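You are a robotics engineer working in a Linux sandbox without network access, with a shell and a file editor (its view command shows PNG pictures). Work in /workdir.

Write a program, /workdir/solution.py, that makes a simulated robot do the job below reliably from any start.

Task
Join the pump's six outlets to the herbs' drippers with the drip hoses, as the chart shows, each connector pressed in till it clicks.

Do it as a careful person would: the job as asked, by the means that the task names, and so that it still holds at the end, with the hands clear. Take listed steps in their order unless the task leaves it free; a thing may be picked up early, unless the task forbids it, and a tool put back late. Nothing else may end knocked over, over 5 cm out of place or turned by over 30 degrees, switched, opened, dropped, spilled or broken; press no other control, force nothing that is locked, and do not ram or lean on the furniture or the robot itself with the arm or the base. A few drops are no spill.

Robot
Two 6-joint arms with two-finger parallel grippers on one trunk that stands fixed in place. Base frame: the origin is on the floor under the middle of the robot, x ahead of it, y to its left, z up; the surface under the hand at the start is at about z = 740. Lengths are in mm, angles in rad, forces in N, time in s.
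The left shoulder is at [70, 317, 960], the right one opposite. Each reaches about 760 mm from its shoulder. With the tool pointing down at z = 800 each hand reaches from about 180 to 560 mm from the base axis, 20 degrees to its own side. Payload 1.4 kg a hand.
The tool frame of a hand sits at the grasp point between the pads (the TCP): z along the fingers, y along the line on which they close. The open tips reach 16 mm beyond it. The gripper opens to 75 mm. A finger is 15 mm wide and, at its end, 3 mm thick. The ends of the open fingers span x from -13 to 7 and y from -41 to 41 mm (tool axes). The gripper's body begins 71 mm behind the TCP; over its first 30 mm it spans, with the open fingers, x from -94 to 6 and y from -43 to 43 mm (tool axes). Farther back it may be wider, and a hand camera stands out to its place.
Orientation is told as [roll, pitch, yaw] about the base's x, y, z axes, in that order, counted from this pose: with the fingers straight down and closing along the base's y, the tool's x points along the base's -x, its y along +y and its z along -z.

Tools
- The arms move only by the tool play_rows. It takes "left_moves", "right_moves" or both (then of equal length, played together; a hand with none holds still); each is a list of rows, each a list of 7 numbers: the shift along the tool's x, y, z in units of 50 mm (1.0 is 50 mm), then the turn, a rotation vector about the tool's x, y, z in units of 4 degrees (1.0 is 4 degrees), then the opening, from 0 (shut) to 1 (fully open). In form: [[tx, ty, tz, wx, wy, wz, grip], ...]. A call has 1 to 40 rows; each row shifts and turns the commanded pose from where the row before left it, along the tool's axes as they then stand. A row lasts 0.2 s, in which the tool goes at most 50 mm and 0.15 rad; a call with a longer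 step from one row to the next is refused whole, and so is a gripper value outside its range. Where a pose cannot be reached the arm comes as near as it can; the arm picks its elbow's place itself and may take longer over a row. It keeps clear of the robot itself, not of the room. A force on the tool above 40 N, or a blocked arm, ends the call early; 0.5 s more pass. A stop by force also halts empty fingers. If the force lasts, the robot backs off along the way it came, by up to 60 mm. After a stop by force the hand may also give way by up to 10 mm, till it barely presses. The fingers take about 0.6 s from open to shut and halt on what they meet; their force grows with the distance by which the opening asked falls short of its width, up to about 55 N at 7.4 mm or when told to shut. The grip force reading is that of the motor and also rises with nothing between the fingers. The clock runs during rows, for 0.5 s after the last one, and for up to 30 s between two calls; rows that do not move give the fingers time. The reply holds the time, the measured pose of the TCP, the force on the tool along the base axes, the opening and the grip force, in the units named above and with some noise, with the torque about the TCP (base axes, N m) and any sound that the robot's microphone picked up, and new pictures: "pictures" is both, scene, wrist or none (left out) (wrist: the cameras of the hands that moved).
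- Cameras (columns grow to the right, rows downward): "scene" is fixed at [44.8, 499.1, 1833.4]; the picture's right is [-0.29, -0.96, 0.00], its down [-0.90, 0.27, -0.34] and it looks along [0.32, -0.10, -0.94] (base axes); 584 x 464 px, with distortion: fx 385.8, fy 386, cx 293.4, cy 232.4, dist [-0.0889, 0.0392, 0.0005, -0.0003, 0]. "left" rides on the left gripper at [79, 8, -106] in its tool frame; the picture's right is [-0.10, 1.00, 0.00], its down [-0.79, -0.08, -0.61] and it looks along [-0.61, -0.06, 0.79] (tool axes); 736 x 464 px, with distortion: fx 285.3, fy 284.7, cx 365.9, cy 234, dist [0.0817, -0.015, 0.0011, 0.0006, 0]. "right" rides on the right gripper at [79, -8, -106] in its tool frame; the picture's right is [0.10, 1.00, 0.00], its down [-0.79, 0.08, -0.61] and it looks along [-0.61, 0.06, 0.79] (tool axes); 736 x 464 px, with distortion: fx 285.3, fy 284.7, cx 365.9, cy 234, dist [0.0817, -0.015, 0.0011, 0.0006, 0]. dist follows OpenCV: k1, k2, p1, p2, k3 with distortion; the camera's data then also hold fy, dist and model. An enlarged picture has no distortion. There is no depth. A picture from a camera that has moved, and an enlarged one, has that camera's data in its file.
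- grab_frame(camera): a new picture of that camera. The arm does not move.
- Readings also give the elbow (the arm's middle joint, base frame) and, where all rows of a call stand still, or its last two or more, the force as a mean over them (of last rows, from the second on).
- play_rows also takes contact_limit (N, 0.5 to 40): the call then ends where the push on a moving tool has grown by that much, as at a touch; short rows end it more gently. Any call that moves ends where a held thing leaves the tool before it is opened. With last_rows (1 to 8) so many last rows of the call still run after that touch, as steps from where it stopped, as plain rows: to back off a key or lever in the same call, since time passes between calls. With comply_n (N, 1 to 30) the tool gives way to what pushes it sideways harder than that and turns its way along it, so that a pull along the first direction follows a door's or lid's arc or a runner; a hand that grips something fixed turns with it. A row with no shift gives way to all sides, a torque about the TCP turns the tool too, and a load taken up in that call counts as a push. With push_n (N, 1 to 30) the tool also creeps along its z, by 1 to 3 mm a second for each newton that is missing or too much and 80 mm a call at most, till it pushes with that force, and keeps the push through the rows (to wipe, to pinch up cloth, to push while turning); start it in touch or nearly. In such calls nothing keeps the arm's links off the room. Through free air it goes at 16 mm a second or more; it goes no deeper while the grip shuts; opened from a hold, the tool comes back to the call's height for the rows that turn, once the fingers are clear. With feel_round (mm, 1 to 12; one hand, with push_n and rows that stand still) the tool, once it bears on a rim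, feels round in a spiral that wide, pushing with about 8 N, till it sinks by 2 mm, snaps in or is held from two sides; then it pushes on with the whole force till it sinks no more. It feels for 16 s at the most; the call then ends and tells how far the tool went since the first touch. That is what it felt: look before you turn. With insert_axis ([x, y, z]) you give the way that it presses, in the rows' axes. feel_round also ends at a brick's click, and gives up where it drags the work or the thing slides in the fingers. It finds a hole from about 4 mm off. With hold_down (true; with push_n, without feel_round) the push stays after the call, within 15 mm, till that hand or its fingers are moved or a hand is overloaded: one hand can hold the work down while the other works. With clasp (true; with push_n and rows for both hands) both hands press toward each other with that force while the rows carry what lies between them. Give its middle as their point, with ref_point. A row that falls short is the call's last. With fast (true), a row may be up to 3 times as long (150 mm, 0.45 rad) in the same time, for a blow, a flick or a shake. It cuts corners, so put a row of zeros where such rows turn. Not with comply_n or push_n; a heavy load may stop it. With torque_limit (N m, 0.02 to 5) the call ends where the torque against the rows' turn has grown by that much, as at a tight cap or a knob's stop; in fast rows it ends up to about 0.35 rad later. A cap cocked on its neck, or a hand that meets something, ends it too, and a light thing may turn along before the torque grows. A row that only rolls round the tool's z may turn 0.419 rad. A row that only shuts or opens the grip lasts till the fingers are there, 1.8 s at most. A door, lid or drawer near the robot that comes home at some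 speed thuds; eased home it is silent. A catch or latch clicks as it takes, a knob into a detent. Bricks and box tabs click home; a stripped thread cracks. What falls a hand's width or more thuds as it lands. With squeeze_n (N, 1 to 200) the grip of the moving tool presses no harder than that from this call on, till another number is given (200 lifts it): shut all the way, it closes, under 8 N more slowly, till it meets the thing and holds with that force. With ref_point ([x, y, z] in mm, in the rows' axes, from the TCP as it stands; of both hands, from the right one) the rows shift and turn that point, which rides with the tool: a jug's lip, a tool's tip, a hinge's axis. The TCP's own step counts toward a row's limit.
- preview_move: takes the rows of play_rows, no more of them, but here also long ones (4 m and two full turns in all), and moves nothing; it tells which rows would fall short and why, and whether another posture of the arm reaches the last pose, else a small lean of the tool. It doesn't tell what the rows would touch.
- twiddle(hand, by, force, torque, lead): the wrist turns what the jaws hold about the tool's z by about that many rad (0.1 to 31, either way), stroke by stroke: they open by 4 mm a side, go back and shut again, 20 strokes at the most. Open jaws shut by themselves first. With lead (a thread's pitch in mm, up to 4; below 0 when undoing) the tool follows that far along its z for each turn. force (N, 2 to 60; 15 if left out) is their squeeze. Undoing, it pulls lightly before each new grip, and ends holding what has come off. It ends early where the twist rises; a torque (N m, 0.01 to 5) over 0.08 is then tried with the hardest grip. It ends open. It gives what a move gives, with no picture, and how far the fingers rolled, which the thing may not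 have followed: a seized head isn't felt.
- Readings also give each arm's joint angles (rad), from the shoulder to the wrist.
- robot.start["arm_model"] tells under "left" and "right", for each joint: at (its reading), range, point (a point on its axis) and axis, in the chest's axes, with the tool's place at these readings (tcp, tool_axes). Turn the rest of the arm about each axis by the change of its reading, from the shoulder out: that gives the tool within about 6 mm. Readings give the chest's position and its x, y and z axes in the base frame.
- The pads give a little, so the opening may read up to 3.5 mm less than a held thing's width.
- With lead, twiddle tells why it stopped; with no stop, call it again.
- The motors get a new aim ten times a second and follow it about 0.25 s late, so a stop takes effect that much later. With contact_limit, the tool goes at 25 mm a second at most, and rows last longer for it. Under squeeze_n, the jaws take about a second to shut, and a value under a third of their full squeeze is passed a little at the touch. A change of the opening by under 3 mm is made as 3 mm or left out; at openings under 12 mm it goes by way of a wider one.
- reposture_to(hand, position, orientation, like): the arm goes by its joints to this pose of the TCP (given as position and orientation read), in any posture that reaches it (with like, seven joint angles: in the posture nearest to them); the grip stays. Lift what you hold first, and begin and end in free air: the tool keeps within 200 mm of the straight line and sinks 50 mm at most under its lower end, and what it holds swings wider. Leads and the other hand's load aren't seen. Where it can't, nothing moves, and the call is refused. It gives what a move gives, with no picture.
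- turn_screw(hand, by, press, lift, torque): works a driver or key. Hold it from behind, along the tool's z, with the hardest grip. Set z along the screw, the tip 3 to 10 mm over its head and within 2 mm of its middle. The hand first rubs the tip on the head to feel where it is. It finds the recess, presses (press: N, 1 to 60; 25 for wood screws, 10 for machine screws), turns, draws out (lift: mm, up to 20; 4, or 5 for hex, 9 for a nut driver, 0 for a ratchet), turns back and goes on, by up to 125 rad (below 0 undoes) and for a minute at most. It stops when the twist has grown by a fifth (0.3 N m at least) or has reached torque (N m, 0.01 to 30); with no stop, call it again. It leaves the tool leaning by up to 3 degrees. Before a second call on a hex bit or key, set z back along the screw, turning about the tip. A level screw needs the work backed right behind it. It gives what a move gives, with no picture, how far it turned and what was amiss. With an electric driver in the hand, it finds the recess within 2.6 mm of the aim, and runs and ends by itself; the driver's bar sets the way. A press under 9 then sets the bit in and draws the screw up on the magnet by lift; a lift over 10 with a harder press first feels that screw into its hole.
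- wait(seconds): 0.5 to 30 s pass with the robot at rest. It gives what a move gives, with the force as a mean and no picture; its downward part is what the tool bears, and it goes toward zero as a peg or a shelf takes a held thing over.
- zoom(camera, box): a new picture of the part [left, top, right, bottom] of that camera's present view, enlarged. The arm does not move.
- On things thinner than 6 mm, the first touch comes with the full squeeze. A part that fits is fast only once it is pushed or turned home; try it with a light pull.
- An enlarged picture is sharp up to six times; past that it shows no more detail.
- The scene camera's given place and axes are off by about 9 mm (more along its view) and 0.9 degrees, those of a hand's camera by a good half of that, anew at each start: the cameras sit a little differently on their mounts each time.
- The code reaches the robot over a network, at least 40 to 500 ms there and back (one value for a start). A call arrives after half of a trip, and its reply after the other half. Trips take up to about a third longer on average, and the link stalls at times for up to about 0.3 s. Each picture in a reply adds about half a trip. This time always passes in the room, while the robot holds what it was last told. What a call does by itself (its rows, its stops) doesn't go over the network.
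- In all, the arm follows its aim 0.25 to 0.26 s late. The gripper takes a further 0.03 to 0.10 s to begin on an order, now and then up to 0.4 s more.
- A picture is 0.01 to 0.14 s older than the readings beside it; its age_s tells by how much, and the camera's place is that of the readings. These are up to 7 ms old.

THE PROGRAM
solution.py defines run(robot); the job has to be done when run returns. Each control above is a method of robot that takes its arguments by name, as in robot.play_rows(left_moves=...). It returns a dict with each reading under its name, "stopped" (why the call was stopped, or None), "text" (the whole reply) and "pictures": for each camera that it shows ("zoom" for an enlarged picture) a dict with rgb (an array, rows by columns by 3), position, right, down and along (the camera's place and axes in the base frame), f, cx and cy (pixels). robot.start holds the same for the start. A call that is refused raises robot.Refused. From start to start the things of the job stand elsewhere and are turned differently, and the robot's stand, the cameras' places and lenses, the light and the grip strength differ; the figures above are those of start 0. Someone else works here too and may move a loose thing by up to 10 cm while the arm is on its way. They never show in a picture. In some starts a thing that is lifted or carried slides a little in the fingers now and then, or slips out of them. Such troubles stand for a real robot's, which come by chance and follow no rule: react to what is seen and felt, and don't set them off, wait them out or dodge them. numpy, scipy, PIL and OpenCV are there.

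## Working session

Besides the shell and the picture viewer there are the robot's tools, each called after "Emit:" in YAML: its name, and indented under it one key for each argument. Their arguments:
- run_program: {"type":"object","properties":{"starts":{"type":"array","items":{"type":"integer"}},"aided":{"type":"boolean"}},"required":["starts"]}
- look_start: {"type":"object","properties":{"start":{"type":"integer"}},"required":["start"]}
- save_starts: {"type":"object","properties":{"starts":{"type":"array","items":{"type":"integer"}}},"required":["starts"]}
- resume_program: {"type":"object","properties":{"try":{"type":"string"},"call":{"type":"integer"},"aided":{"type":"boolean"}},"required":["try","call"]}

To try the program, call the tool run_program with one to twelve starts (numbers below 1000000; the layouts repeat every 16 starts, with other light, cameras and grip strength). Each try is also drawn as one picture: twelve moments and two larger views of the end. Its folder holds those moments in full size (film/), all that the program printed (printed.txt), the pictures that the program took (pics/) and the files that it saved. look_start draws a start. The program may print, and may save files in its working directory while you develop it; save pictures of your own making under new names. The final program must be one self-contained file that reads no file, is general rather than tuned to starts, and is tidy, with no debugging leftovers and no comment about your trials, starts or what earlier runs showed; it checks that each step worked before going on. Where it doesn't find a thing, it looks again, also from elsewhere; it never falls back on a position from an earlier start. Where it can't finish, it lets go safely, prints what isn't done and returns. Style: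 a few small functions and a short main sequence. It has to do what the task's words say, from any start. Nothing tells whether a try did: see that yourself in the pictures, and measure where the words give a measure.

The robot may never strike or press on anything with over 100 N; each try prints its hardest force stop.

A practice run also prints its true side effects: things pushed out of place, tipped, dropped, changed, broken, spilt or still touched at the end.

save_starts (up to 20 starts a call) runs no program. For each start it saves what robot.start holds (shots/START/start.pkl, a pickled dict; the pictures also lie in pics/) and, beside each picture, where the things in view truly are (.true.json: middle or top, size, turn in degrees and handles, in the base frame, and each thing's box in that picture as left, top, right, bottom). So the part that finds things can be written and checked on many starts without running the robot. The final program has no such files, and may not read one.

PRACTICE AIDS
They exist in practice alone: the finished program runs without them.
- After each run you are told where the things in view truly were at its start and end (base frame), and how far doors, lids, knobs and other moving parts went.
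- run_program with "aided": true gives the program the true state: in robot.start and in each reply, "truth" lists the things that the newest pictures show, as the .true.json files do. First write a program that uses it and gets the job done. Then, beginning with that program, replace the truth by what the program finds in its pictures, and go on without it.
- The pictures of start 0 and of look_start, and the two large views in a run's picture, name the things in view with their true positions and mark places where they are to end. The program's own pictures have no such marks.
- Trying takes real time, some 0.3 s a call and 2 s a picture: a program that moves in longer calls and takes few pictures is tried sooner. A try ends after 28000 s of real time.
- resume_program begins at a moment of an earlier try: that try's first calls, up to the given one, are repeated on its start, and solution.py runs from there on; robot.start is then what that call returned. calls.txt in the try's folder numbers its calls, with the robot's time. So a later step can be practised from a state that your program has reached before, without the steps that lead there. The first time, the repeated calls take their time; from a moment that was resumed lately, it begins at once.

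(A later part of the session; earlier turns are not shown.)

View /workdir/tmp/m.jpg

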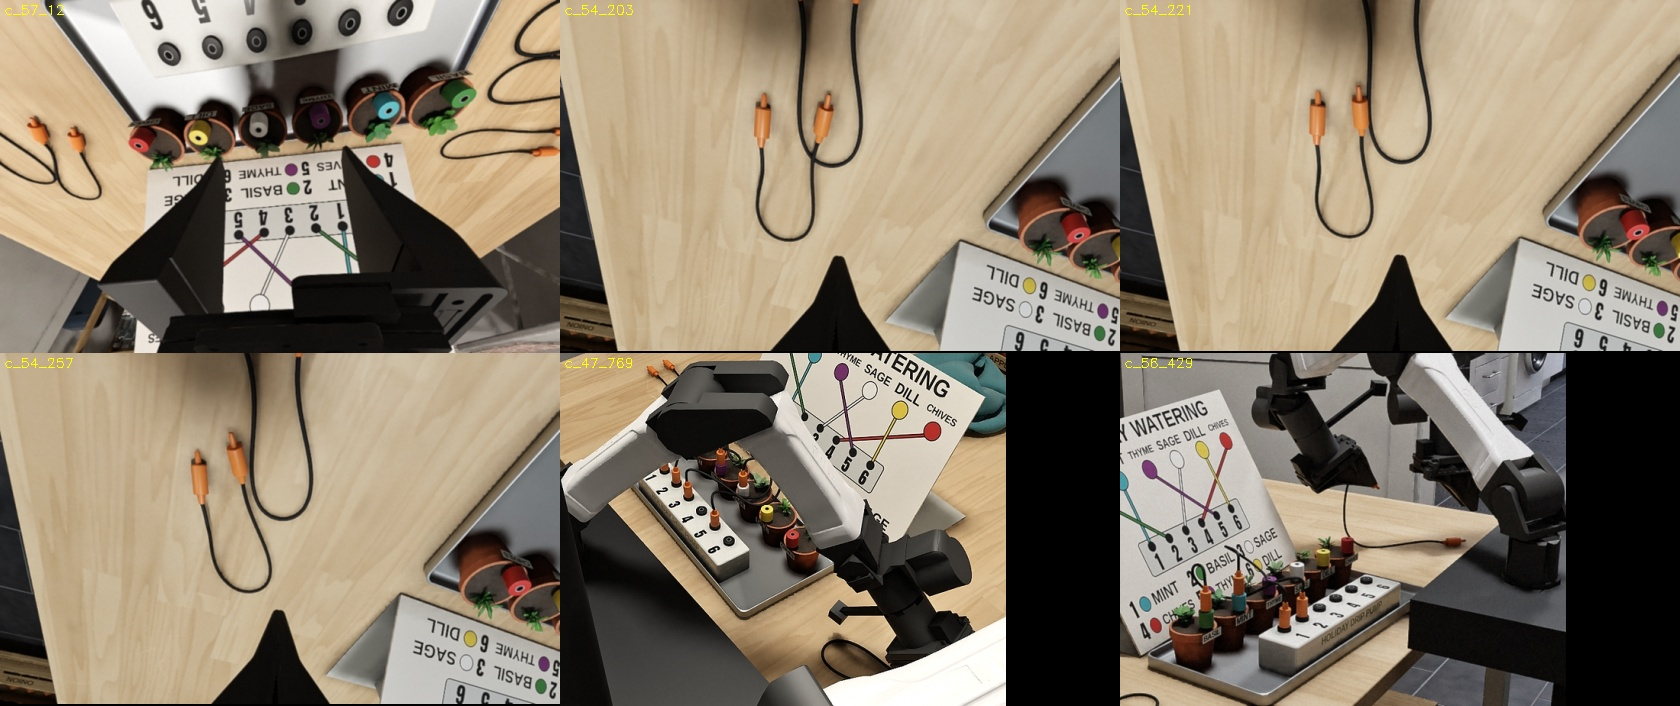

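```bash
cd /workdir && cat dev/job.py
```

```text
class Planter:
    """The tray with the pump and the pots, and the chart behind it."""

    def __init__(s, left):
        left.g = 75
        for x, y in ((230, 330), (290, 260), (230, 400), (215, 270), (300, 370)):
            if s.locate(left, np.array([x, y, 1010]), -15) and s.locate(left, s.spot(30, (y - 330) / 3, 190), -10) and s.read(left):
                s.mouths, s.plugged, s.clicked, s.caught, s.bench = {}, {}, set(), [], s.spot(30, -400, 0)
                s.bench[0] = np.clip(s.bench[0], 330, 370)
                return
        raise Trouble('the pump is not to be seen')

    def locate(s, left, p, tilt):
        left.line(p, ori(0, tilt))
        view = left.look()
        s.p, s.R, agreed = fit_planter(view, *find_pump(view)[1:])
        LOG('pump', s.p, np.degrees(rlog(s.R)), agreed)
        s.origin, s.flat = np.r_[s.p[:2], TABLE], rv(np.radians(heading(s.R[:, 0])) * UP)
        s.colours = dripper_colours(view, s.p, s.R)
        return len(agreed) >= 8

    def read(s, left):
        left.line(s.spot(40, 0, 240), ori(0, -32))
        s.pairs = read_chart(left.look(), s.p, s.R, s.colours)
        return s.pairs

    def spot(s, back, left, height):
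        return s.origin + s.flat @ [back, left, height]

    def local(s, P):
        return (P - s.origin) @ s.flat

    def beside(s, P):
        return abs(s.local(P)[1]) > 205

    def right_of(s, P):
        return s.local(P)[1] < -230

    def near_bench(s):
        return [s.bench + [x, y, 0] for y in range(-50, 60, 20) for x in (30, 0, -30)]

    def room(s, p, R):
        """How far a hand in this pose stays from the pots and the chart."""
        back, left, height = s.local(p + BULK @ R.T).T
        top = np.interp(back, [-110, -20, 60, 230, 340, 450], [0, 90, 110, 110, 255, 0])
        return np.maximum(np.abs(left) - 205, height - top).min()

    def survey(s, left, socket, wish):
        """Note where the socket's mouth seems to be for a hand that is about to plug it."""
        mouth = s.p + s.R @ SOCKETS[socket]
        yaw = max(wish + np.arange(-50, 51, 5), key=lambda yaw: min(left.room(mouth + 100 * UP, ori(yaw, -SLANT)), 20) - abs(yaw - wish) / 100)
        R = ori(yaw, -SLANT)
        over = [(np.r_[left.p[:2], TABLE + 240], left.R), (np.r_[mouth[:2], TABLE + 240], R)]
        left.route(*over[:2 * (socket < 7)], (mouth + 38 * UP, R))
        s.p, s.R, agreed = fit_planter(left.look(), s.p, s.R)
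        LOG('survey', socket, yaw, s.p + s.R @ SOCKETS[socket] - mouth, np.degrees(rlog(s.R)), agreed)
        s.mouths[socket] = s.p + s.R @ SOCKETS[socket], s.R, yaw


def scan(hand, spot, yaw, tilt):
    """Enlarged picture of the table round the spot."""
    hand.g, R = 0, ori(yaw, tilt)
    hand.line(max((spot + height * (UP - 0.36 * toward(yaw)) for height in (280, 240, 200)), key=lambda p: min(hand.margin(p, R), 0.03)), R)
    return hand.zoom(spot, 170)


def ease(hand, planter, p, R):
    """Above 0 where the hand can come down into this pose; 0.3 where it does so with room to spare."""
    return min(hand.margin(p, R), hand.margin(p + 70 * UP, R), hand.room(p, R) / 100 - 0.05, planter.room(p, R) / 100 - 0.05, 0.3)


def hoist(hand, planter, goal):
    """Lift a hanging hose off the table, or clear of the planter, on the way to the goal."""
    if planter.right_of(hand.p):
        return hand.rise(330)
    hand.rise(240)
    hand.route(*((hand.base + 350 * toward(a) + 380 * UP, ori(a, -85)) for a in np.linspace(heading(hand.p - hand.base), heading(goal - hand.base), 5)))


def lay_down(hand, planter, spots):
    """Lay the hose that hangs from the hand on the first of these spots that is within reach."""
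    axis = hand.held[1]
    yaw = -75 if axis[0] < 0 else 60 if hand.name == 'left' else 15 + chance(30)
    p, R = max(((spot + 14 * UP, ori(yaw, tilt)) for spot, tilt in product(spots, (-45, -30, -10, 10, 30))),
               key=lambda o: min(ease(hand, planter, *o), 0.15) - abs(o[1][2] @ axis) / 50)
    p = p - UP * min(R[2] @ part for part in (CORNER, hand.held[0] + 11 * axis, hand.held[0] - 32 * axis))
    hoist(hand, planter, p)
    hand.route((above(p + 80 * toward(heading(R @ axis)), 330), R), (p + 100 * UP, R), (p, R), step=25)
    hand.grip(40)
    hand.route((p + 100 * UP, R), (above(p, 300), R))


def withdraw(hand):
    """Let go and draw the fingers back, or forward where there is no room behind."""
    hand.grip(max(hand.g, 26))
    ways = (hand.p + 40 * UP + way for way in (-50 * hand.R[:, 2], [20, 0, 0]))
    hand.line(max(ways, key=lambda p: min(hand.room(p, hand.R), 100 * hand.margin(p, hand.R), 8)), step=20)


def park(hand):
    azimuth = 45 if hand.name == 'left' else -10
    hand.route((above(hand.p, max(hand.p[2] - TABLE, 280)), hand.R), (above(hand.base + 270 * toward(azimuth), 320), ori(azimuth, -35)))


def lift_any(hand, planter, view, connectors):
    """Pick up the connector that is easiest to take by its body or by its collar."""
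    def merit(option):
        opening, face, axis, tilt, sense, back = option
        spots = (face - back * axis + side * (opening / 2 + 1) * np.cross(axis, UP) for side in (1, -1))
        return (ease(hand, planter, *waist_pose(*option[1:])) - sum(litter(view, P, opening / 4, (face, axis)) for P in spots) / 2 - back / 250
                - abs(tilt + 10) / 1000 - np.linalg.norm(face - hand.base) / 2000 + (0.05 if hand.name == 'left' else -0.05) * sense + chance(0.03))
    options = ((opening, *c, tilt, sense, back) for c in connectors for tilt in (-45, -30, -10, 10, 25) for opening, sense, back in ((28, 1, 12), (28, -1, 12), (16, -1, 38)))
    pick_waist(hand, *max(options, key=merit))


def curls_left(face, axis, connectors):
    """Whether the nearest other connector lies to the left of this one's hose."""
    others = sorted((c[0] - face for c in connectors), key=np.linalg.norm)[1:]
    return bool(others) and np.cross(others[0], axis)[2] > 0


def find_caught(right, planter):
    """Where the ends of a hose lie that is caught in the chart and would drag it along."""
    view = scan(right, planter.bench + [20, 0, 0], 10, -15)
    corner = chart_corner(view, planter.spot(180, -210, 0), planter.flat, 90)
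    connectors = [] if corner is None else find_lying(view, planter.beside)
    for face, axis in connectors:
        if runs_under(view, face, axis, corner, planter.flat):
            return sorted((c[0] for c in connectors), key=lambda other: np.linalg.norm(other - face))[:2]
    return []


def search(right, left, planter, vary):
    """Look over the table on both sides of the planter; gives the hand that sees loose connectors, its picture and the connectors."""
    sides = {right: [(planter.bench + [x, 0, 0], 10, tilt) for x, tilt in ((20, -15), (160, -15), (-30, -4))],
             left: [(planter.spot(110, 430, 0), 50, -15), (planter.spot(30, 380, 0), 50, -4)]}
    for hand, other in ((right, left), (left, right)):
        park(other)
        for spot, yaw, tilt in sides[hand]:
            view = scan(hand, spot, yaw + vary * (chance(40) - 20), tilt)
            connectors = [c for c in find_lying(view, planter.beside) if all(np.linalg.norm(c[0] - end) > 28 for end in planter.caught)]
            for c in connectors: LOG('lying', c, litter(view, c[0] + 16 * c[1], 13, c)); DRAW(view, *c)
            if connectors:
                return hand, view, connectors
    raise Trouble('no loose hose is to be seen')


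def take_first_end(right, planter, view, candidates, connectors):
    """Try the connectors whose pins are clear and within reach, the easiest first."""
    def merit(option):
        face, axis, tilt = option
        return ease(right, planter, *pin_pose(*option)) - 10 * litter(view, face + 16 * axis, 13, (face, axis)) - (tilt + 32) / 100
    options = [max(((*c, tilt) for tilt in (-32, -24)), key=merit) for c in candidates]
    for option in sorted(options, key=lambda option: chance(0.05) - merit(option)):
        LOG('option', option, merit(option))
        if merit(option) > 0.07 and not right.held:
            right.curl = curls_left(*option[:2], connectors)
            pick_pin(right, *option)


def fetch(right, left, planter, vary):
    """Get one end of a loose hose into the right hand, or move a hose so that this can be done next."""
    hand, view, connectors = search(right, left, planter, vary)
    in_the_way = [c for c in connectors if hand is right and c[0][0] < planter.bench[0] + 70]
    spots = planter.near_bench()
    if len(in_the_way) > 2:
        spots = sorted((planter.bench + [x, y, 0] for x in (150, 190) for y in range(-120, 81, 20)), key=lambda P: litter(view, P, 45))
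    elif hand is right and not vary:
        take_first_end(right, planter, view, in_the_way or connectors, connectors)
    if not right.held:
        lift_any(hand, planter, view, in_the_way or connectors)
        lay_down(hand, planter, spots)


def meeting(right, left, end):
    """Pose in which the right hand holds out a connector whose hose leads to the given place."""
    face, axis = right.held
    def pose(yaw, slope, distance):
        R = ori(yaw, slope - np.degrees(np.arctan2(axis[0], axis[2])))
        return np.r_[end[:2], TABLE + 190] - distance * toward(yaw) - R @ face, R
    def merit(option):
        p, R = pose(*option)
        q, S = rear_pose(p + R @ face, R @ axis, R[:, 1])
        return min(right.margin(p, R), right.room(p, R) / 100, left.margin(q, S), left.margin(q - 70 * S @ [-0.3, 0, 1], S) + 0.05, 0.18) - abs(option[2] - 170) / 1000 - abs(option[1] - 40) / 500
    best = max(product(range(50, 111, 5), (30, 40, 50), range(110, 211, 20)), key=merit)
    LOG('meeting', best, merit(best))
    return pose(*best)


def pass_first_end(right, left, planter):
    p, R = meeting(right, left, planter.bench + [70, 150, 0])
    right.rise(140)
    hoist(right, planter, p)
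    right.route((p + [0, -130, 120], ori(50, -50)), (p + [0, -80, 50], ori(55, -65)), (p, R))
    hand_over(right, left)


def landing(right, left, planter, view):
    """Poses in which the left hand lets the hose's free end down on a clear part of the table and drags it flat."""
    def drags(spot, yaw):
        return [(above(spot + drag * toward(yaw), height), ori(yaw, 35)) for drag, height in ((45, 120), (120, 105), (145, 115), (170, 125))]
    def merit(option):
        spot, yaw = option
        end, nearest = spot + [25, 25, 7], spot + [-20, 25, 7]
        room = min(min(left.margin(*pose), planter.room(*pose) / 100 - 0.08) for pose in drags(spot, yaw))
        return (3 * min(room, ease(right, planter, *pin_pose(nearest, -toward(yaw), -32)) / 2, planter.local(nearest)[0] / 100 + 0.75, 0.1)
                - 4 * litter(view, end, 65) - abs(yaw - 45) / 800 - (spot - planter.bench)[1] / 2000 + chance(0.02))
    spot, yaw = max(((planter.bench + [x, y, 0], yaw) for x in range(-75, 50, 15) for y in range(-90, 100, 20) for yaw in (35, 45, 55, 65)), key=merit)
    LOG('landing', (spot, yaw), merit((spot, yaw)), right.curl)
    if right.curl:
        return spot, [(above(spot, 325), ori(0, -30)), (above(spot, 300), ori(0, -30)), (above(spot, 195), ori(yaw, 35))] + drags(spot, yaw)
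    return spot, [(above(spot + [0, 50, 0], height), ori(turn, -SLANT)) for height, turn in ((330, 0), (325, -50), (160, -50))] + drags(spot, yaw)


def free_end(before, view, where):
    """The connector that has come to lie on the table between two pictures; None unless it is beyond doubt."""
    others = find_lying(before, where)
    new = [c for c in find_lying(view, where) if has_changed(before, view, *c)]
    for c in new: LOG('seen', c, litter(view, c[0] + 16 * c[1], 13, c), [(int(np.linalg.norm(o[0] - c[0])), int(has_changed(before, view, *o))) for o in others]); DRAW(view, *c)
    if len(new) == 1 and all(np.linalg.norm(c[0] - new[0][0]) > (110 if has_changed(before, view, *c) else 36) for c in others):
        return new[0]
    return None


def turn_out(right, planter, view, end, spot):
    """Lay a connector on the spot with its pin toward the right arm; gives its new pose."""
    lift_any(right, planter, view, [end])
    face, axis = right.held
    def pose(yaw):
        R = rv(np.radians(yaw - heading(-right.R @ axis)) * UP) @ right.R
        return np.r_[(spot - R @ face)[:2], right.p[2] - 39], R
    p, R = max(map(pose, (65, 45, 90, 115)), key=lambda pose: min(ease(right, planter, *pose), 0.1))
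    right.route((p + 40 * UP, R), (p, R), step=15)
    end = right.to_base(face, axis)
    right.grip(28)
    right.rise(110)
    return end


def take_second_end(right, left, planter):
    """The left hand lets the other end down on the table, and the right hand picks it up."""
    right.g, middle = 0, planter.bench + [0, -45, 0]
    right.line(above(middle - 175 * toward(68), 230), ori(68, -35))
    hoist(left, planter, middle)
    left.line(above(planter.bench + [0, 60, 0], 330))
    before = right.zoom(middle, 130)
    spot, poses = landing(right, left, planter, before)
    right.curl = not right.curl
    left.route(*poses[:-3], step=15)
    for pose, distance in zip(poses[-3:], (65, 65, 35)):
        left.line(*pose, step=15)
        view = right.zoom(middle, 130)
        end = free_end(before, view, lambda P: (P - left.p)[:2] @ left.R[:2, 0] > 15)
        if (end and (end[0] - left.p)[:2] @ end[1][:2] > distance and ease(right, planter, *pin_pose(*end, -32)) > 0.05
                and litter(view, end[0] + 16 * end[1], 13, end) < 0.03):
            break
    else:
        end = end and turn_out(right, planter, view, end, spot)
    if end:
        pick_pin(right, *end, -32)
    if not right.held:
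        raise Trouble('the second end does not lie free')
    left.line(above(end[0] + [10, 100, 0], 240), ori(-60, -SLANT))
    together({left: (left.p + [0, 70, 0], left.R), right: (above(right.p, 190), right.R)})


def plug_in(left, planter, socket):
    push = find_hole(left, *planter.mouths[socket])
    planter.plugged[socket] = left.to_base(*left.held)[0] - 3 * UP, -push.up, left.R[:, 1]
    try:
        if seat(left, push, planter.mouths[socket][0]):
            planter.clicked.add(socket)
        else: LOG('NOCLICK', socket)
    finally:
        left.grip(22)
    left.line(left.p + 50 * UP, step=15)
    left.rise(270)


def plug_first_end(right, left, planter, socket, failures):
    """The right hand keeps the rest of the hose out of the way, differently after each failure."""
    mouth, _, yaw = planter.mouths[socket]
    p, R = meeting(right, left, mouth)
    together({left: (above(mouth, 220), ori(yaw, -SLANT)), right: (p + ([0, 0, 0], [0, 0, 70], [-30, 25, 10])[failures % 3], R)})
    plug_in(left, planter, socket)


def plug_second_end(right, left, planter, socket):
    mouth, _, yaw = planter.mouths[socket]
    park(right)
    left.route((left.p + 50 * UP, ori(heading(-left.R[:, 0]), -10)), (above(mouth, 240), ori(yaw, -SLANT)))
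    plug_in(left, planter, socket)


def unplug(left, planter, socket):
    face, axis, side = planter.plugged[socket]
    p, R = rear_pose(face, axis, side)
    left.line(above(p - 100 * R[:, 2], 270), R)
    take_rear(left, face, axis, side)
    del planter.plugged[socket]
    left.line(left.p + 30 * UP, step=5)


def recover(right, left, planter, tethered, afresh):
    """Move the empty hands clear; to go back a step, let go of one end of the hose too."""
    if right.held and left.held and (afresh or right.part == 'waist'):
        left.rise(right.p[2] - TABLE + 130)
        right.grip(26)
        afresh = False
    for hand in (right, left):
        if not hand.held or afresh and tethered:
            withdraw(hand)
            park(hand)
    for hand in (right, left):
        if hand.held and (afresh or hand.part == 'waist'):
            lay_down(hand, planter, planter.near_bench())


def advance(right, left, planter, outlet, dripper, failures):
    """Take the next step toward joining the outlet and the dripper."""
    if dripper not in planter.plugged:
        if left.held and right.held:
            plug_first_end(right, left, planter, dripper, failures)
        elif left.held:
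            take_second_end(right, left, planter)
        elif right.held:
            pass_first_end(right, left, planter)
        else:
            fetch(right, left, planter, vary=failures % 2)
    elif left.held:
        plug_second_end(right, left, planter, outlet)
    elif right.held:
        hand_over(right, left)
    else:
        unplug(left, planter, dripper)


def join(right, left, planter, outlet, dripper):
    """Join the outlet and the dripper with a hose, trying again where a step fails."""
    failures = 0
    for _ in range(32):
        try:
            if failures:
                recover(right, left, planter, dripper in planter.plugged, afresh=failures % 3 == 0)
            if outlet in planter.plugged:
                SCN(left.robot); LOG('JOINED', outlet, dripper)
                return
            advance(right, left, planter, outlet, dripper, failures)
            failures = 0
        except Trouble as trouble:
            LOG('TROUBLE', trouble, WHERE()); SCN(left.robot)
            failures += 1
            if failures > 9:
                raise
    raise Trouble('a hose takes too many steps')


def look_round(right, left):
    """Calibrate the hand cameras, read the chart and find all sockets."""
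    calibrate(right, [(np.array([300 - 12 * k, -80 - 25 * k, 930]), ori(10 + 15 * k, 0)) for k in (0, 1, 2, 3, -1, 0.5, 1.5)])
    calibrate(left, [(np.array([300 - 12 * k, 560 + 15 * k, 930]), ori(35 + 15 * k, 0)) for k in (0, 1, 2, 3, -1, 0.5, 1.5)])
    planter = Planter(left)
    for outlet, dripper in planter.pairs:
        planter.survey(left, outlet, np.clip(heading(planter.flat @ (SOCKETS[dripper] - SOCKETS[outlet])), -50, 50))
    for _, dripper in planter.pairs:
        planter.survey(left, dripper, -20)
    park(left)
    planter.caught = find_caught(right, planter)
    STATE(left, right, planter); LOG('CAUGHT', planter.caught)
    return planter


def finish(right, left, planter):
    """Let go of what the hands still hold and move them clear."""
    for _ in range(3):
        with suppress(Trouble):
            if left.held or right.held:
                recover(right, left, planter, tethered=len(planter.plugged) % 2, afresh=True)
            park(right)
            return park(left)


def report(planter):
    if planter.caught:
        print('One hose is caught in the chart and was left there.')
    for outlet, dripper in sorted(planter.pairs):
        if outlet not in planter.plugged:
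            print(f'Outlet {outlet + 1} is not joined to its dripper.')
        elif not {outlet, dripper} <= planter.clicked:
            print(f'Outlet {outlet + 1} is joined, but one of its two clicks was not heard.')


def run(robot):
    right, left, planter = Arm(robot, 'right'), Arm(robot, 'left'), None
    try:
        planter = look_round(right, left)
        for outlet, dripper in planter.pairs:
            join(right, left, planter, outlet, dripper)
    except Trouble as trouble:
        print(f'The job is not finished: {trouble}.')
    finish(right, left, planter)
    if planter:
        report(planter)
```

```bash
cd /workdir && cat dev/sk.py
```

```text
CORNER = np.array([7.0, 0, 16])
SLANT = 18
GIVE = 1e-6 * np.array([3.6, 3.6, 4.2, 50, 50, 50])


def calibrate(hand, poses):
    """Find the camera's true place on the hand from the fingertips, and its colour cast from the table."""
    hand.g, wood = 60, 0
    for k, pose in enumerate(poses):
        hand.line(*pose)
        view = hand.zoom(hand.pm + hand.Rm @ CORNER, 33)
        red, green, blue = cv2.split(blur(view.rgb, 0.8))
        wood = np.maximum(wood, red - 0.6 * blue)
        (a, b), thickness = find_fingertips(view, hand.pm, hand.Rm, wood)
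        scale = (hand.width + 3.3) / (b[1] - a[1])
        LOG('fingertips', a, b, scale, scale * thickness)
        if k and abs(a[0] - b[0]) < 1.5 and abs(scale - 1) < 0.25 and np.abs(scale * thickness - 3.6).max() < 1:
            hand.offset = CORNER - scale * ((a + b) / 2 - hand.lens.pos) - hand.lens.pos
            hand.tint = np.clip((np.median((red - green)[(red > 90) & (red < 252) & (green > 0.68 * red)]) + 25) / 55, 0.75, 1.2)
            return
    raise Trouble('the fingertips are not to be seen')


def lying(face, axis):
    return [(face[2] - TABLE - 7) / 10, axis[2] / 0.04]


def near(face, axis, mm, rad):
    return lambda f, a: np.r_[(f - face) / mm, (a - axis) / rad]


def hose_behind(view, face, axis):
    """From 0 to 1: how clearly something dark leaves the connector's rear."""
    red = view.sample(plane(face, -axis, np.cross(axis, UP), (37, 40, 43), np.arange(-8, 9)))[..., 0] + 5
    return 1 - np.mean(red.min(1) / red.max(1))


def fit_patch(view, P, halvings):
    """Poses and scores of the connectors that may make up an orange patch; one that fits badly is halved."""
    if len(P) < 40:
        return []
    mid, found = P.mean(0), []
    spread, axes = np.linalg.eigh(np.cov(P.T))
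    if 6 ** 2 < spread[2] < 22 ** 2 and 2.5 ** 2 < spread[1] < 11 ** 2:
        fits = [fit_connector(view, mid + 11 * a, a, lying) for a in (axes[:, 2], -axes[:, 2])]
        found.append(max(fits, key=lambda fit: fit[2] + 0.4 * hose_behind(view, *fit[:2])))
    if halvings and 6 ** 2 < spread[2] < 30 ** 2 and 4.5 ** 2 < spread[1] < 16 ** 2 and not any(fit[2] > 0.8 for fit in found):
        for yaw in range(0, 360, 30):
            found += fit_patch(view, P[(P - mid) @ toward(yaw) > 0], halvings - 1)
    return found


def find_lying(view, where):
    """Connectors that lie on this part of the table, as (front face, axis)."""
    fits, found = [], []
    label = cv2.connectedComponents(np.uint8(view.orange > 0.72))[1]
    for k in np.nonzero(np.bincount(label.ravel())[1:] > 40)[0] + 1:
        rays = view.rays(np.argwhere(label == k)[:, ::-1])
        if rays[:, 2].max() < -0.3 and where(view.on_table(rays, 7).mean(0)):
            fits += fit_patch(view, view.on_table(rays, 7), 1)
    for face, axis, score in sorted(fits, key=lambda fit: -fit[2]):
        if score + 0.35 * hose_behind(view, face, axis) > 0.78 and all(np.linalg.norm(face - f - 12 * (axis - a)) > 11 for f, a in found):
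            found.append((face, axis))
    return found


def runs_under(view, face, axis, corner, R):
    """Whether the hose of this connector, followed along the table, meets the chart that stands left of the corner."""
    P, way = view.on_table(face - 32 * axis - view.pos, 4), heading(-axis)
    for _ in range(26):
        ways = way + np.arange(-40, 41, 5)
        steps = P + 5 * np.array([toward(w) for w in ways])
        k = gaussian_filter1d(view.sample(steps[None])[0, :, 0], 2).argmin()
        P, way = steps[k], (way + ways[k]) / 2
        back, left, _ = (P - corner) @ R
        if abs(back + 3) < 3:
            LOG('passes the corner at', left)
            return left > -9
    return False


def litter(view, P, radius, own=None):
    """The share of the table round P that is hidden or covered, other than by the given connector."""
    red = view.rgb[..., 0]
    covered = np.float32((red < 0.36 * np.percentile(red[::8, ::8], 75)) | (view.orange > 0.8))
    if own:
        covered *= 1 - cv2.dilate(silhouette(view, *own), np.ones((int(4 * view.scale(P)) | 1,) * 2))
    span = np.linspace(-radius, radius, 41)
    return view.sample(plane(P - 4 * UP, *np.eye(3)[:2], span, span), covered, 1)[np.hypot(*np.meshgrid(span, span)) < radius].mean()


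def has_changed(before, view, face, axis):
    """Whether this connector shows in only one of two pictures from one place."""
    return np.mean(np.abs(before.orange - view.orange)[silhouette(view, face, axis) > 0] > 0.3) > 0.45


def track(hand, face, axis, reach, rad=0.1):
    """Look closely at the connector that is expected here and return its pose."""
    for reach in (reach, reach + 18):
        view = hand.zoom(face - 11 * axis, 20 + reach)
        for guess in align(view, face, axis, reach):
            f, a, score = fit_connector(view, guess, axis, near(face, axis, reach / 2, rad))
            LOG('fit', f, a, 'moved', f - face, round(score, 2)); DRAW(view, f, a, getattr(view, 'dbg', None))
            if score > 0.4:
                return f, a
    raise Trouble('a connector is not where it was')


def heading(v):
    return np.degrees(np.arctan2(v[1], v[0]))


def toward(yaw):
    return rv(np.radians(yaw) * UP)[:, 0]


def pin_pose(face, axis, tilt, gap=7):
    """Pose in which the fingers stand on the table beside the pin, gap mm before the body."""
    R, t = ori(heading(-axis), tilt), np.radians(tilt)
    ahead = 12.5 * np.cos(t) + (13 + 12.5 * np.sin(t)) * np.tan(np.radians(39) + t) + gap
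    return face + ahead * toward(heading(axis)) - 6.3 * UP - R @ CORNER, R


def waist_pose(face, axis, tilt, sense, back):
    """Pose in which the fingers stand beside a lying connector, so far behind its face."""
    R = ori(heading(sense * axis), tilt)
    return face - back * axis - 5 * UP - R @ [1.5, 0, 14], R


def rear_pose(face, axis, side):
    """Pose in which the fingers hold the body from behind."""
    y = unit(side - axis * (axis @ side))
    z = rv(-np.radians(SLANT) * y) @ axis
    R = np.c_[np.cross(y, z), y, z]
    return face - 8.5 * axis - R @ [1.5, 0, 16], R


def reach_down(hand, face, axis, grasp):
    """Bring the open fingers down round a lying connector, looking again on the way."""
    for height, reach in ((70, 35), (18, 10)):
        p, R = grasp(face, axis)
        hand.line(p + height * UP, R)
        face, axis = track(hand, face, axis, reach, 0.2)
    return face, axis


def touch_down(hand, p, R, beyond):
    """Lower the fingertips till they meet the table, at most so far beyond this pose; gives the hand's height."""
    hand.settle(p + 8 * UP, R, step=6, within=2.5)
    rest = np.clip(hand.force[2], -2, 1)
    with suppress(Trouble):
        while hand.force[2] < rest + 4.5 and hand.p[2] > p[2] - beyond:
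            hand.line(hand.p - 2.6 * UP, step=1.4)
    return hand.pm[2]


def pick_pin(hand, face, axis, tilt):
    """Pick up a lying connector by its pin; the hand comes up empty if the connector does not lie flat."""
    def skim(gap, height=2):
        p, R = pin_pose(face, axis, tilt, gap)
        return np.r_[p[:2], floor + height], R
    hand.g = 26
    face, axis = reach_down(hand, face, axis, lambda f, a: pin_pose(f, a, tilt))
    if axis[2] < -0.3:
        return hand.rise(110)
    hand.g = 20
    floor = touch_down(hand, *pin_pose(face, axis, tilt), 9)
    hand.line(*skim(7), step=2)
    face, axis = track(hand, face, axis, 5)
    for gap in (7, 11):
        hand.settle(*skim(gap), step=2, within=2)
        hand.grip(9)
        if hand.width < 10.5:
            break
        hand.grip(16)
    hand.route(skim(gap - 8), skim(gap - 8, -1), step=1.5)
    hand.clasp(face, axis, 'pin')
    hand.line(hand.p + 40 * UP, step=15)


def pick_waist(hand, opening, face, axis, *grasp):
    """Pick up a lying connector from above."""
    hand.g = 28
    face, axis = reach_down(hand, face, axis, lambda f, a: waist_pose(f, a, *grasp))
    hand.g = opening
    touch_down(hand, *waist_pose(face, axis, *grasp), 0)
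    hand.clasp(face, axis, 'waist')
    hand.line(hand.p + 40 * UP, step=15)


def take_rear(hand, face, axis, side):
    """Take the body of a connector from behind, looking again on the way."""
    hand.g = 36
    for back, reach in ((70, 50), (30, 12), (0, 5), (0, 5)):
        p, R = rear_pose(face, axis, side)
        hand.settle(p - back * R @ [-0.3, 0, 1], R, step=35 if back > 40 else 10, within=1.5 + back)
        face, axis = track(hand, face, axis, reach)
    hand.clasp(face, axis, 'rear')


def hand_over(right, left):
    """The left hand takes the connector that the right one holds out by its pin."""
    face, axis = right.to_base(*right.held)
    take_rear(left, face, axis, right.Rm[:, 1])
    right.grip(22)
    away = right.p + 25 * axis - 15 * right.R[:, 2]
    right.route((away, right.R), (away - 50 * right.R[:, 2], right.R), step=20)


def upright(hand, up, yaw):
    """Orientation in which the held connector points straight down."""
    axis = hand.held[1]
    R = ori(yaw, -np.degrees(np.arctan2(axis[0], axis[2])))
    return rv(np.cross(R @ axis, -up)) @ R


def pin_tip(hand):
    return hand.held[0] + 11 * hand.held[1]


def pin_place(hand):
    return hand.pm + hand.Rm @ pin_tip(hand)


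def look_at_pin(hand, mouth):
    face, axis = hand.to_base(*hand.held)
    return hand.zoom((face - 10 * axis + mouth) / 2, 13 + 0.4 * np.linalg.norm(face - 10 * axis - mouth))


def pin_shows(hand, view):
    """Whether the end of the held connector's pin is in sight, as orange as its body."""
    face, axis = hand.to_base(*hand.held)
    across = unit(np.cross(view.pos - face, axis))
    pin, body = (plane(face + radius * np.cross(axis, across), axis, across, along, (-0.7, 0, 0.7)) for radius, along in ((2.2, (7, 7.5, 8)), (7, (-8, -6, -4))))
    a, b = (view.sample(part).mean((0, 1)) + 3 for part in (pin, body))
    return view.sample(pin, view.orange).mean() > 0.65 and np.linalg.norm(a / a.sum() - b / b.sum()) < 0.145


def refit(hand, view, slides=(0,)):
    """Note how the connector sits in the fingers; gives what it hides in the picture."""
    face, axis = hand.to_base(*hand.held)
    face, axis, score = max((fit_connector(view, face + d * axis, axis, near(face, axis, 2, 0.02), True) for d in slides), key=lambda fit: fit[2])
    LOG('held', hand.to_tool(face, axis), score); DRAW(view, face, axis)
    if score > 0.25:
        hand.held = hand.to_tool(face, axis)
    return cv2.dilate(silhouette(view, *hand.to_base(*hand.held)), np.ones((7, 7)))


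def hover(hand, mouth, R, yaw):
    """Bring the pin over the socket; gives the mouth's place and how the socket looks."""
    up = R[:, 2]
    for height, sweep, enough in ((22, 0, 1), (7, 0, 0.72), (7, 15, 0.62), (7, 24, 0.5)):
        turn = upright(hand, up, yaw)
        p = mouth - turn @ pin_tip(hand)
        if sweep:
            hand.route(*((p + 3 * up + min(sweep, a / 15) * R @ toward(yaw + 90 + a), turn) for a in range(0, 631, 30)), step=8)
        hand.line(p + height * up, turn, step=height)
        view = look_at_pin(hand, mouth)
        hidden = refit(hand, view, (0, -4, 4, 8))
        found, score = find_socket(view, mouth, R, 6, hidden)
        LOG('socket', mouth, found - mouth, score); RING(view, found, up)
        if score > min(enough, 0.68):
            mouth = found
        if score > enough:
            return mouth, top_patch(view, mouth, R, 50, 0.2, hidden)
    raise Trouble('a socket is not to be seen')


def centre(hand, mouth, up):
    """Let the pin down to just over the mouth, steering it by the readings."""
    for _ in range(9):
        off = pin_place(hand) - mouth
        miss, low = off - up * (up @ off), up @ off < 2
        if low and np.linalg.norm(miss) < 0.6:
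            break
        hand.line(hand.p - (0.35 if low else 0.7) * miss + up * np.clip(1.3 - up @ off, -0.3 if low else -2, 0.6))
    LOG('poke from', pin_place(hand) - mouth, hand.force)


class Push:
    """A push on the held connector that keeps its pin on a straight line although the joints give."""

    def __init__(s, hand, up):
        s.hand, s.up, s.q = hand, up, hand.ik(hand.p, hand.R)
        s.stroke, s.load, s.touch = 0, 0, pin_place(hand)
        s.give = GIVE * [(s.height(s.q + dq) - s.height(s.q)) / 1e-4 for dq in 1e-4 * np.eye(6)]

    def height(s, q):
        p, R = s.hand.fk(q)
        return s.up @ (p + R @ pin_tip(s.hand))

    def sag(s, load):
        return s.height(s.q) - s.height(s.q - load * s.give)

    def go(s, stroke, load):
        p, R = s.hand.fk(s.q - load * s.give)
        s.hand.line(p + s.up * (s.sag(load) - stroke), R, step=3)
        if s.load < 1.5:
            s.touch = pin_place(s.hand)
        s.stroke, s.load = stroke, max(0, s.hand.force @ s.up - 1)

    def clicks(s, limit):
        """Push on up to this load; tells whether the click was heard."""
        for _ in range(16):
            if s.load < (13 if 'snap' in s.hand.heard else limit):
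                s.go(s.stroke + (2.5 if s.load < 20 else 1.5), s.load + np.clip(s.load - 3, -s.load, 2))
        LOG('poke to', limit, round(s.stroke, 1), s.hand.force, s.hand.heard)
        return 'snap' in s.hand.heard

    def wiggle(s):
        """Twist the connector to and fro and press it round in a small circle, which frees a pin that jams."""
        hand, lever = s.hand, s.hand.pm - pin_place(s.hand)
        def pose(phase):
            twist = rv(0.14 * np.sin(np.radians(2 * phase)) * s.up)
            return hand.p + twist @ lever - lever + 2 * toward(phase), twist @ hand.R
        hand.route(*map(pose, range(30, 361, 30)), (hand.p, hand.R))
        s.load = max(0, hand.force @ s.up - 1)
        LOG('wiggled', hand.force, hand.heard)

    def relax(s):
        for _ in range(5):
            if s.load > 3:
                s.go(s.stroke - max(2, 0.7 * s.sag(s.load)), 0)
        LOG('poke rest', round(s.stroke, 1), s.hand.force)


def seat(hand, push, mouth):
    """Press a pin that is in its hole till it clicks; a new grip lets the connector right itself. Tells whether it clicked."""
    up = push.up
    for limit in (16, 18, 20, 23, 26, 20, 29):
        if not push.clicks(limit):
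            push.wiggle()
            push.clicks(limit)
        push.relax()
        if 'snap' in hand.heard:
            return True
        face = hand.to_base(*hand.held)[0]
        face += up * max(up @ (mouth - face), -0.5)
        LOG('regrip above mouth', up @ (hand.to_base(*hand.held)[0] - mouth))
        hand.grip(21)
        hand.settle(*rear_pose(face, -up, hand.R[:, 1]), step=2, within=1.5)
        hand.clasp(face, -up, 'rear')
        push = Push(hand, up)
    return 'snap' in hand.heard


def find_hole(hand, mouth, R, yaw):
    """Set the held connector's pin into the socket; gives the push that is under way."""
    up, hand.heard = R[:, 2], ''
    mouth, looks = hover(hand, mouth, R, yaw)
    for _ in range(8):
        centre(hand, mouth, up)
        push = Push(hand, up)
        if push.clicks(8) or not pin_shows(hand, view := look_at_pin(hand, mouth)):
            return push
        hidden = refit(hand, view)
        place, score = summit(correlate(*top_patch(view, pin_place(hand), R, 85, 0.2, hidden), *looks))
        LOG('poke missed', push.touch - mouth, pin_place(hand) - mouth, 0.2 * place, score); RING(view, pin_place(hand) + 0.2 * R @ place, up)
        if score > 0.5:
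            aside = 0.85 * ((push.touch - mouth) @ R + 0.2 * place)
            mouth = mouth + R @ [*aside[:2], up @ (pin_place(hand) - mouth) + min(push.load, 10) / 4]
        push.go(-5.5, 0)
    raise Trouble('a pin did not find its hole')
```

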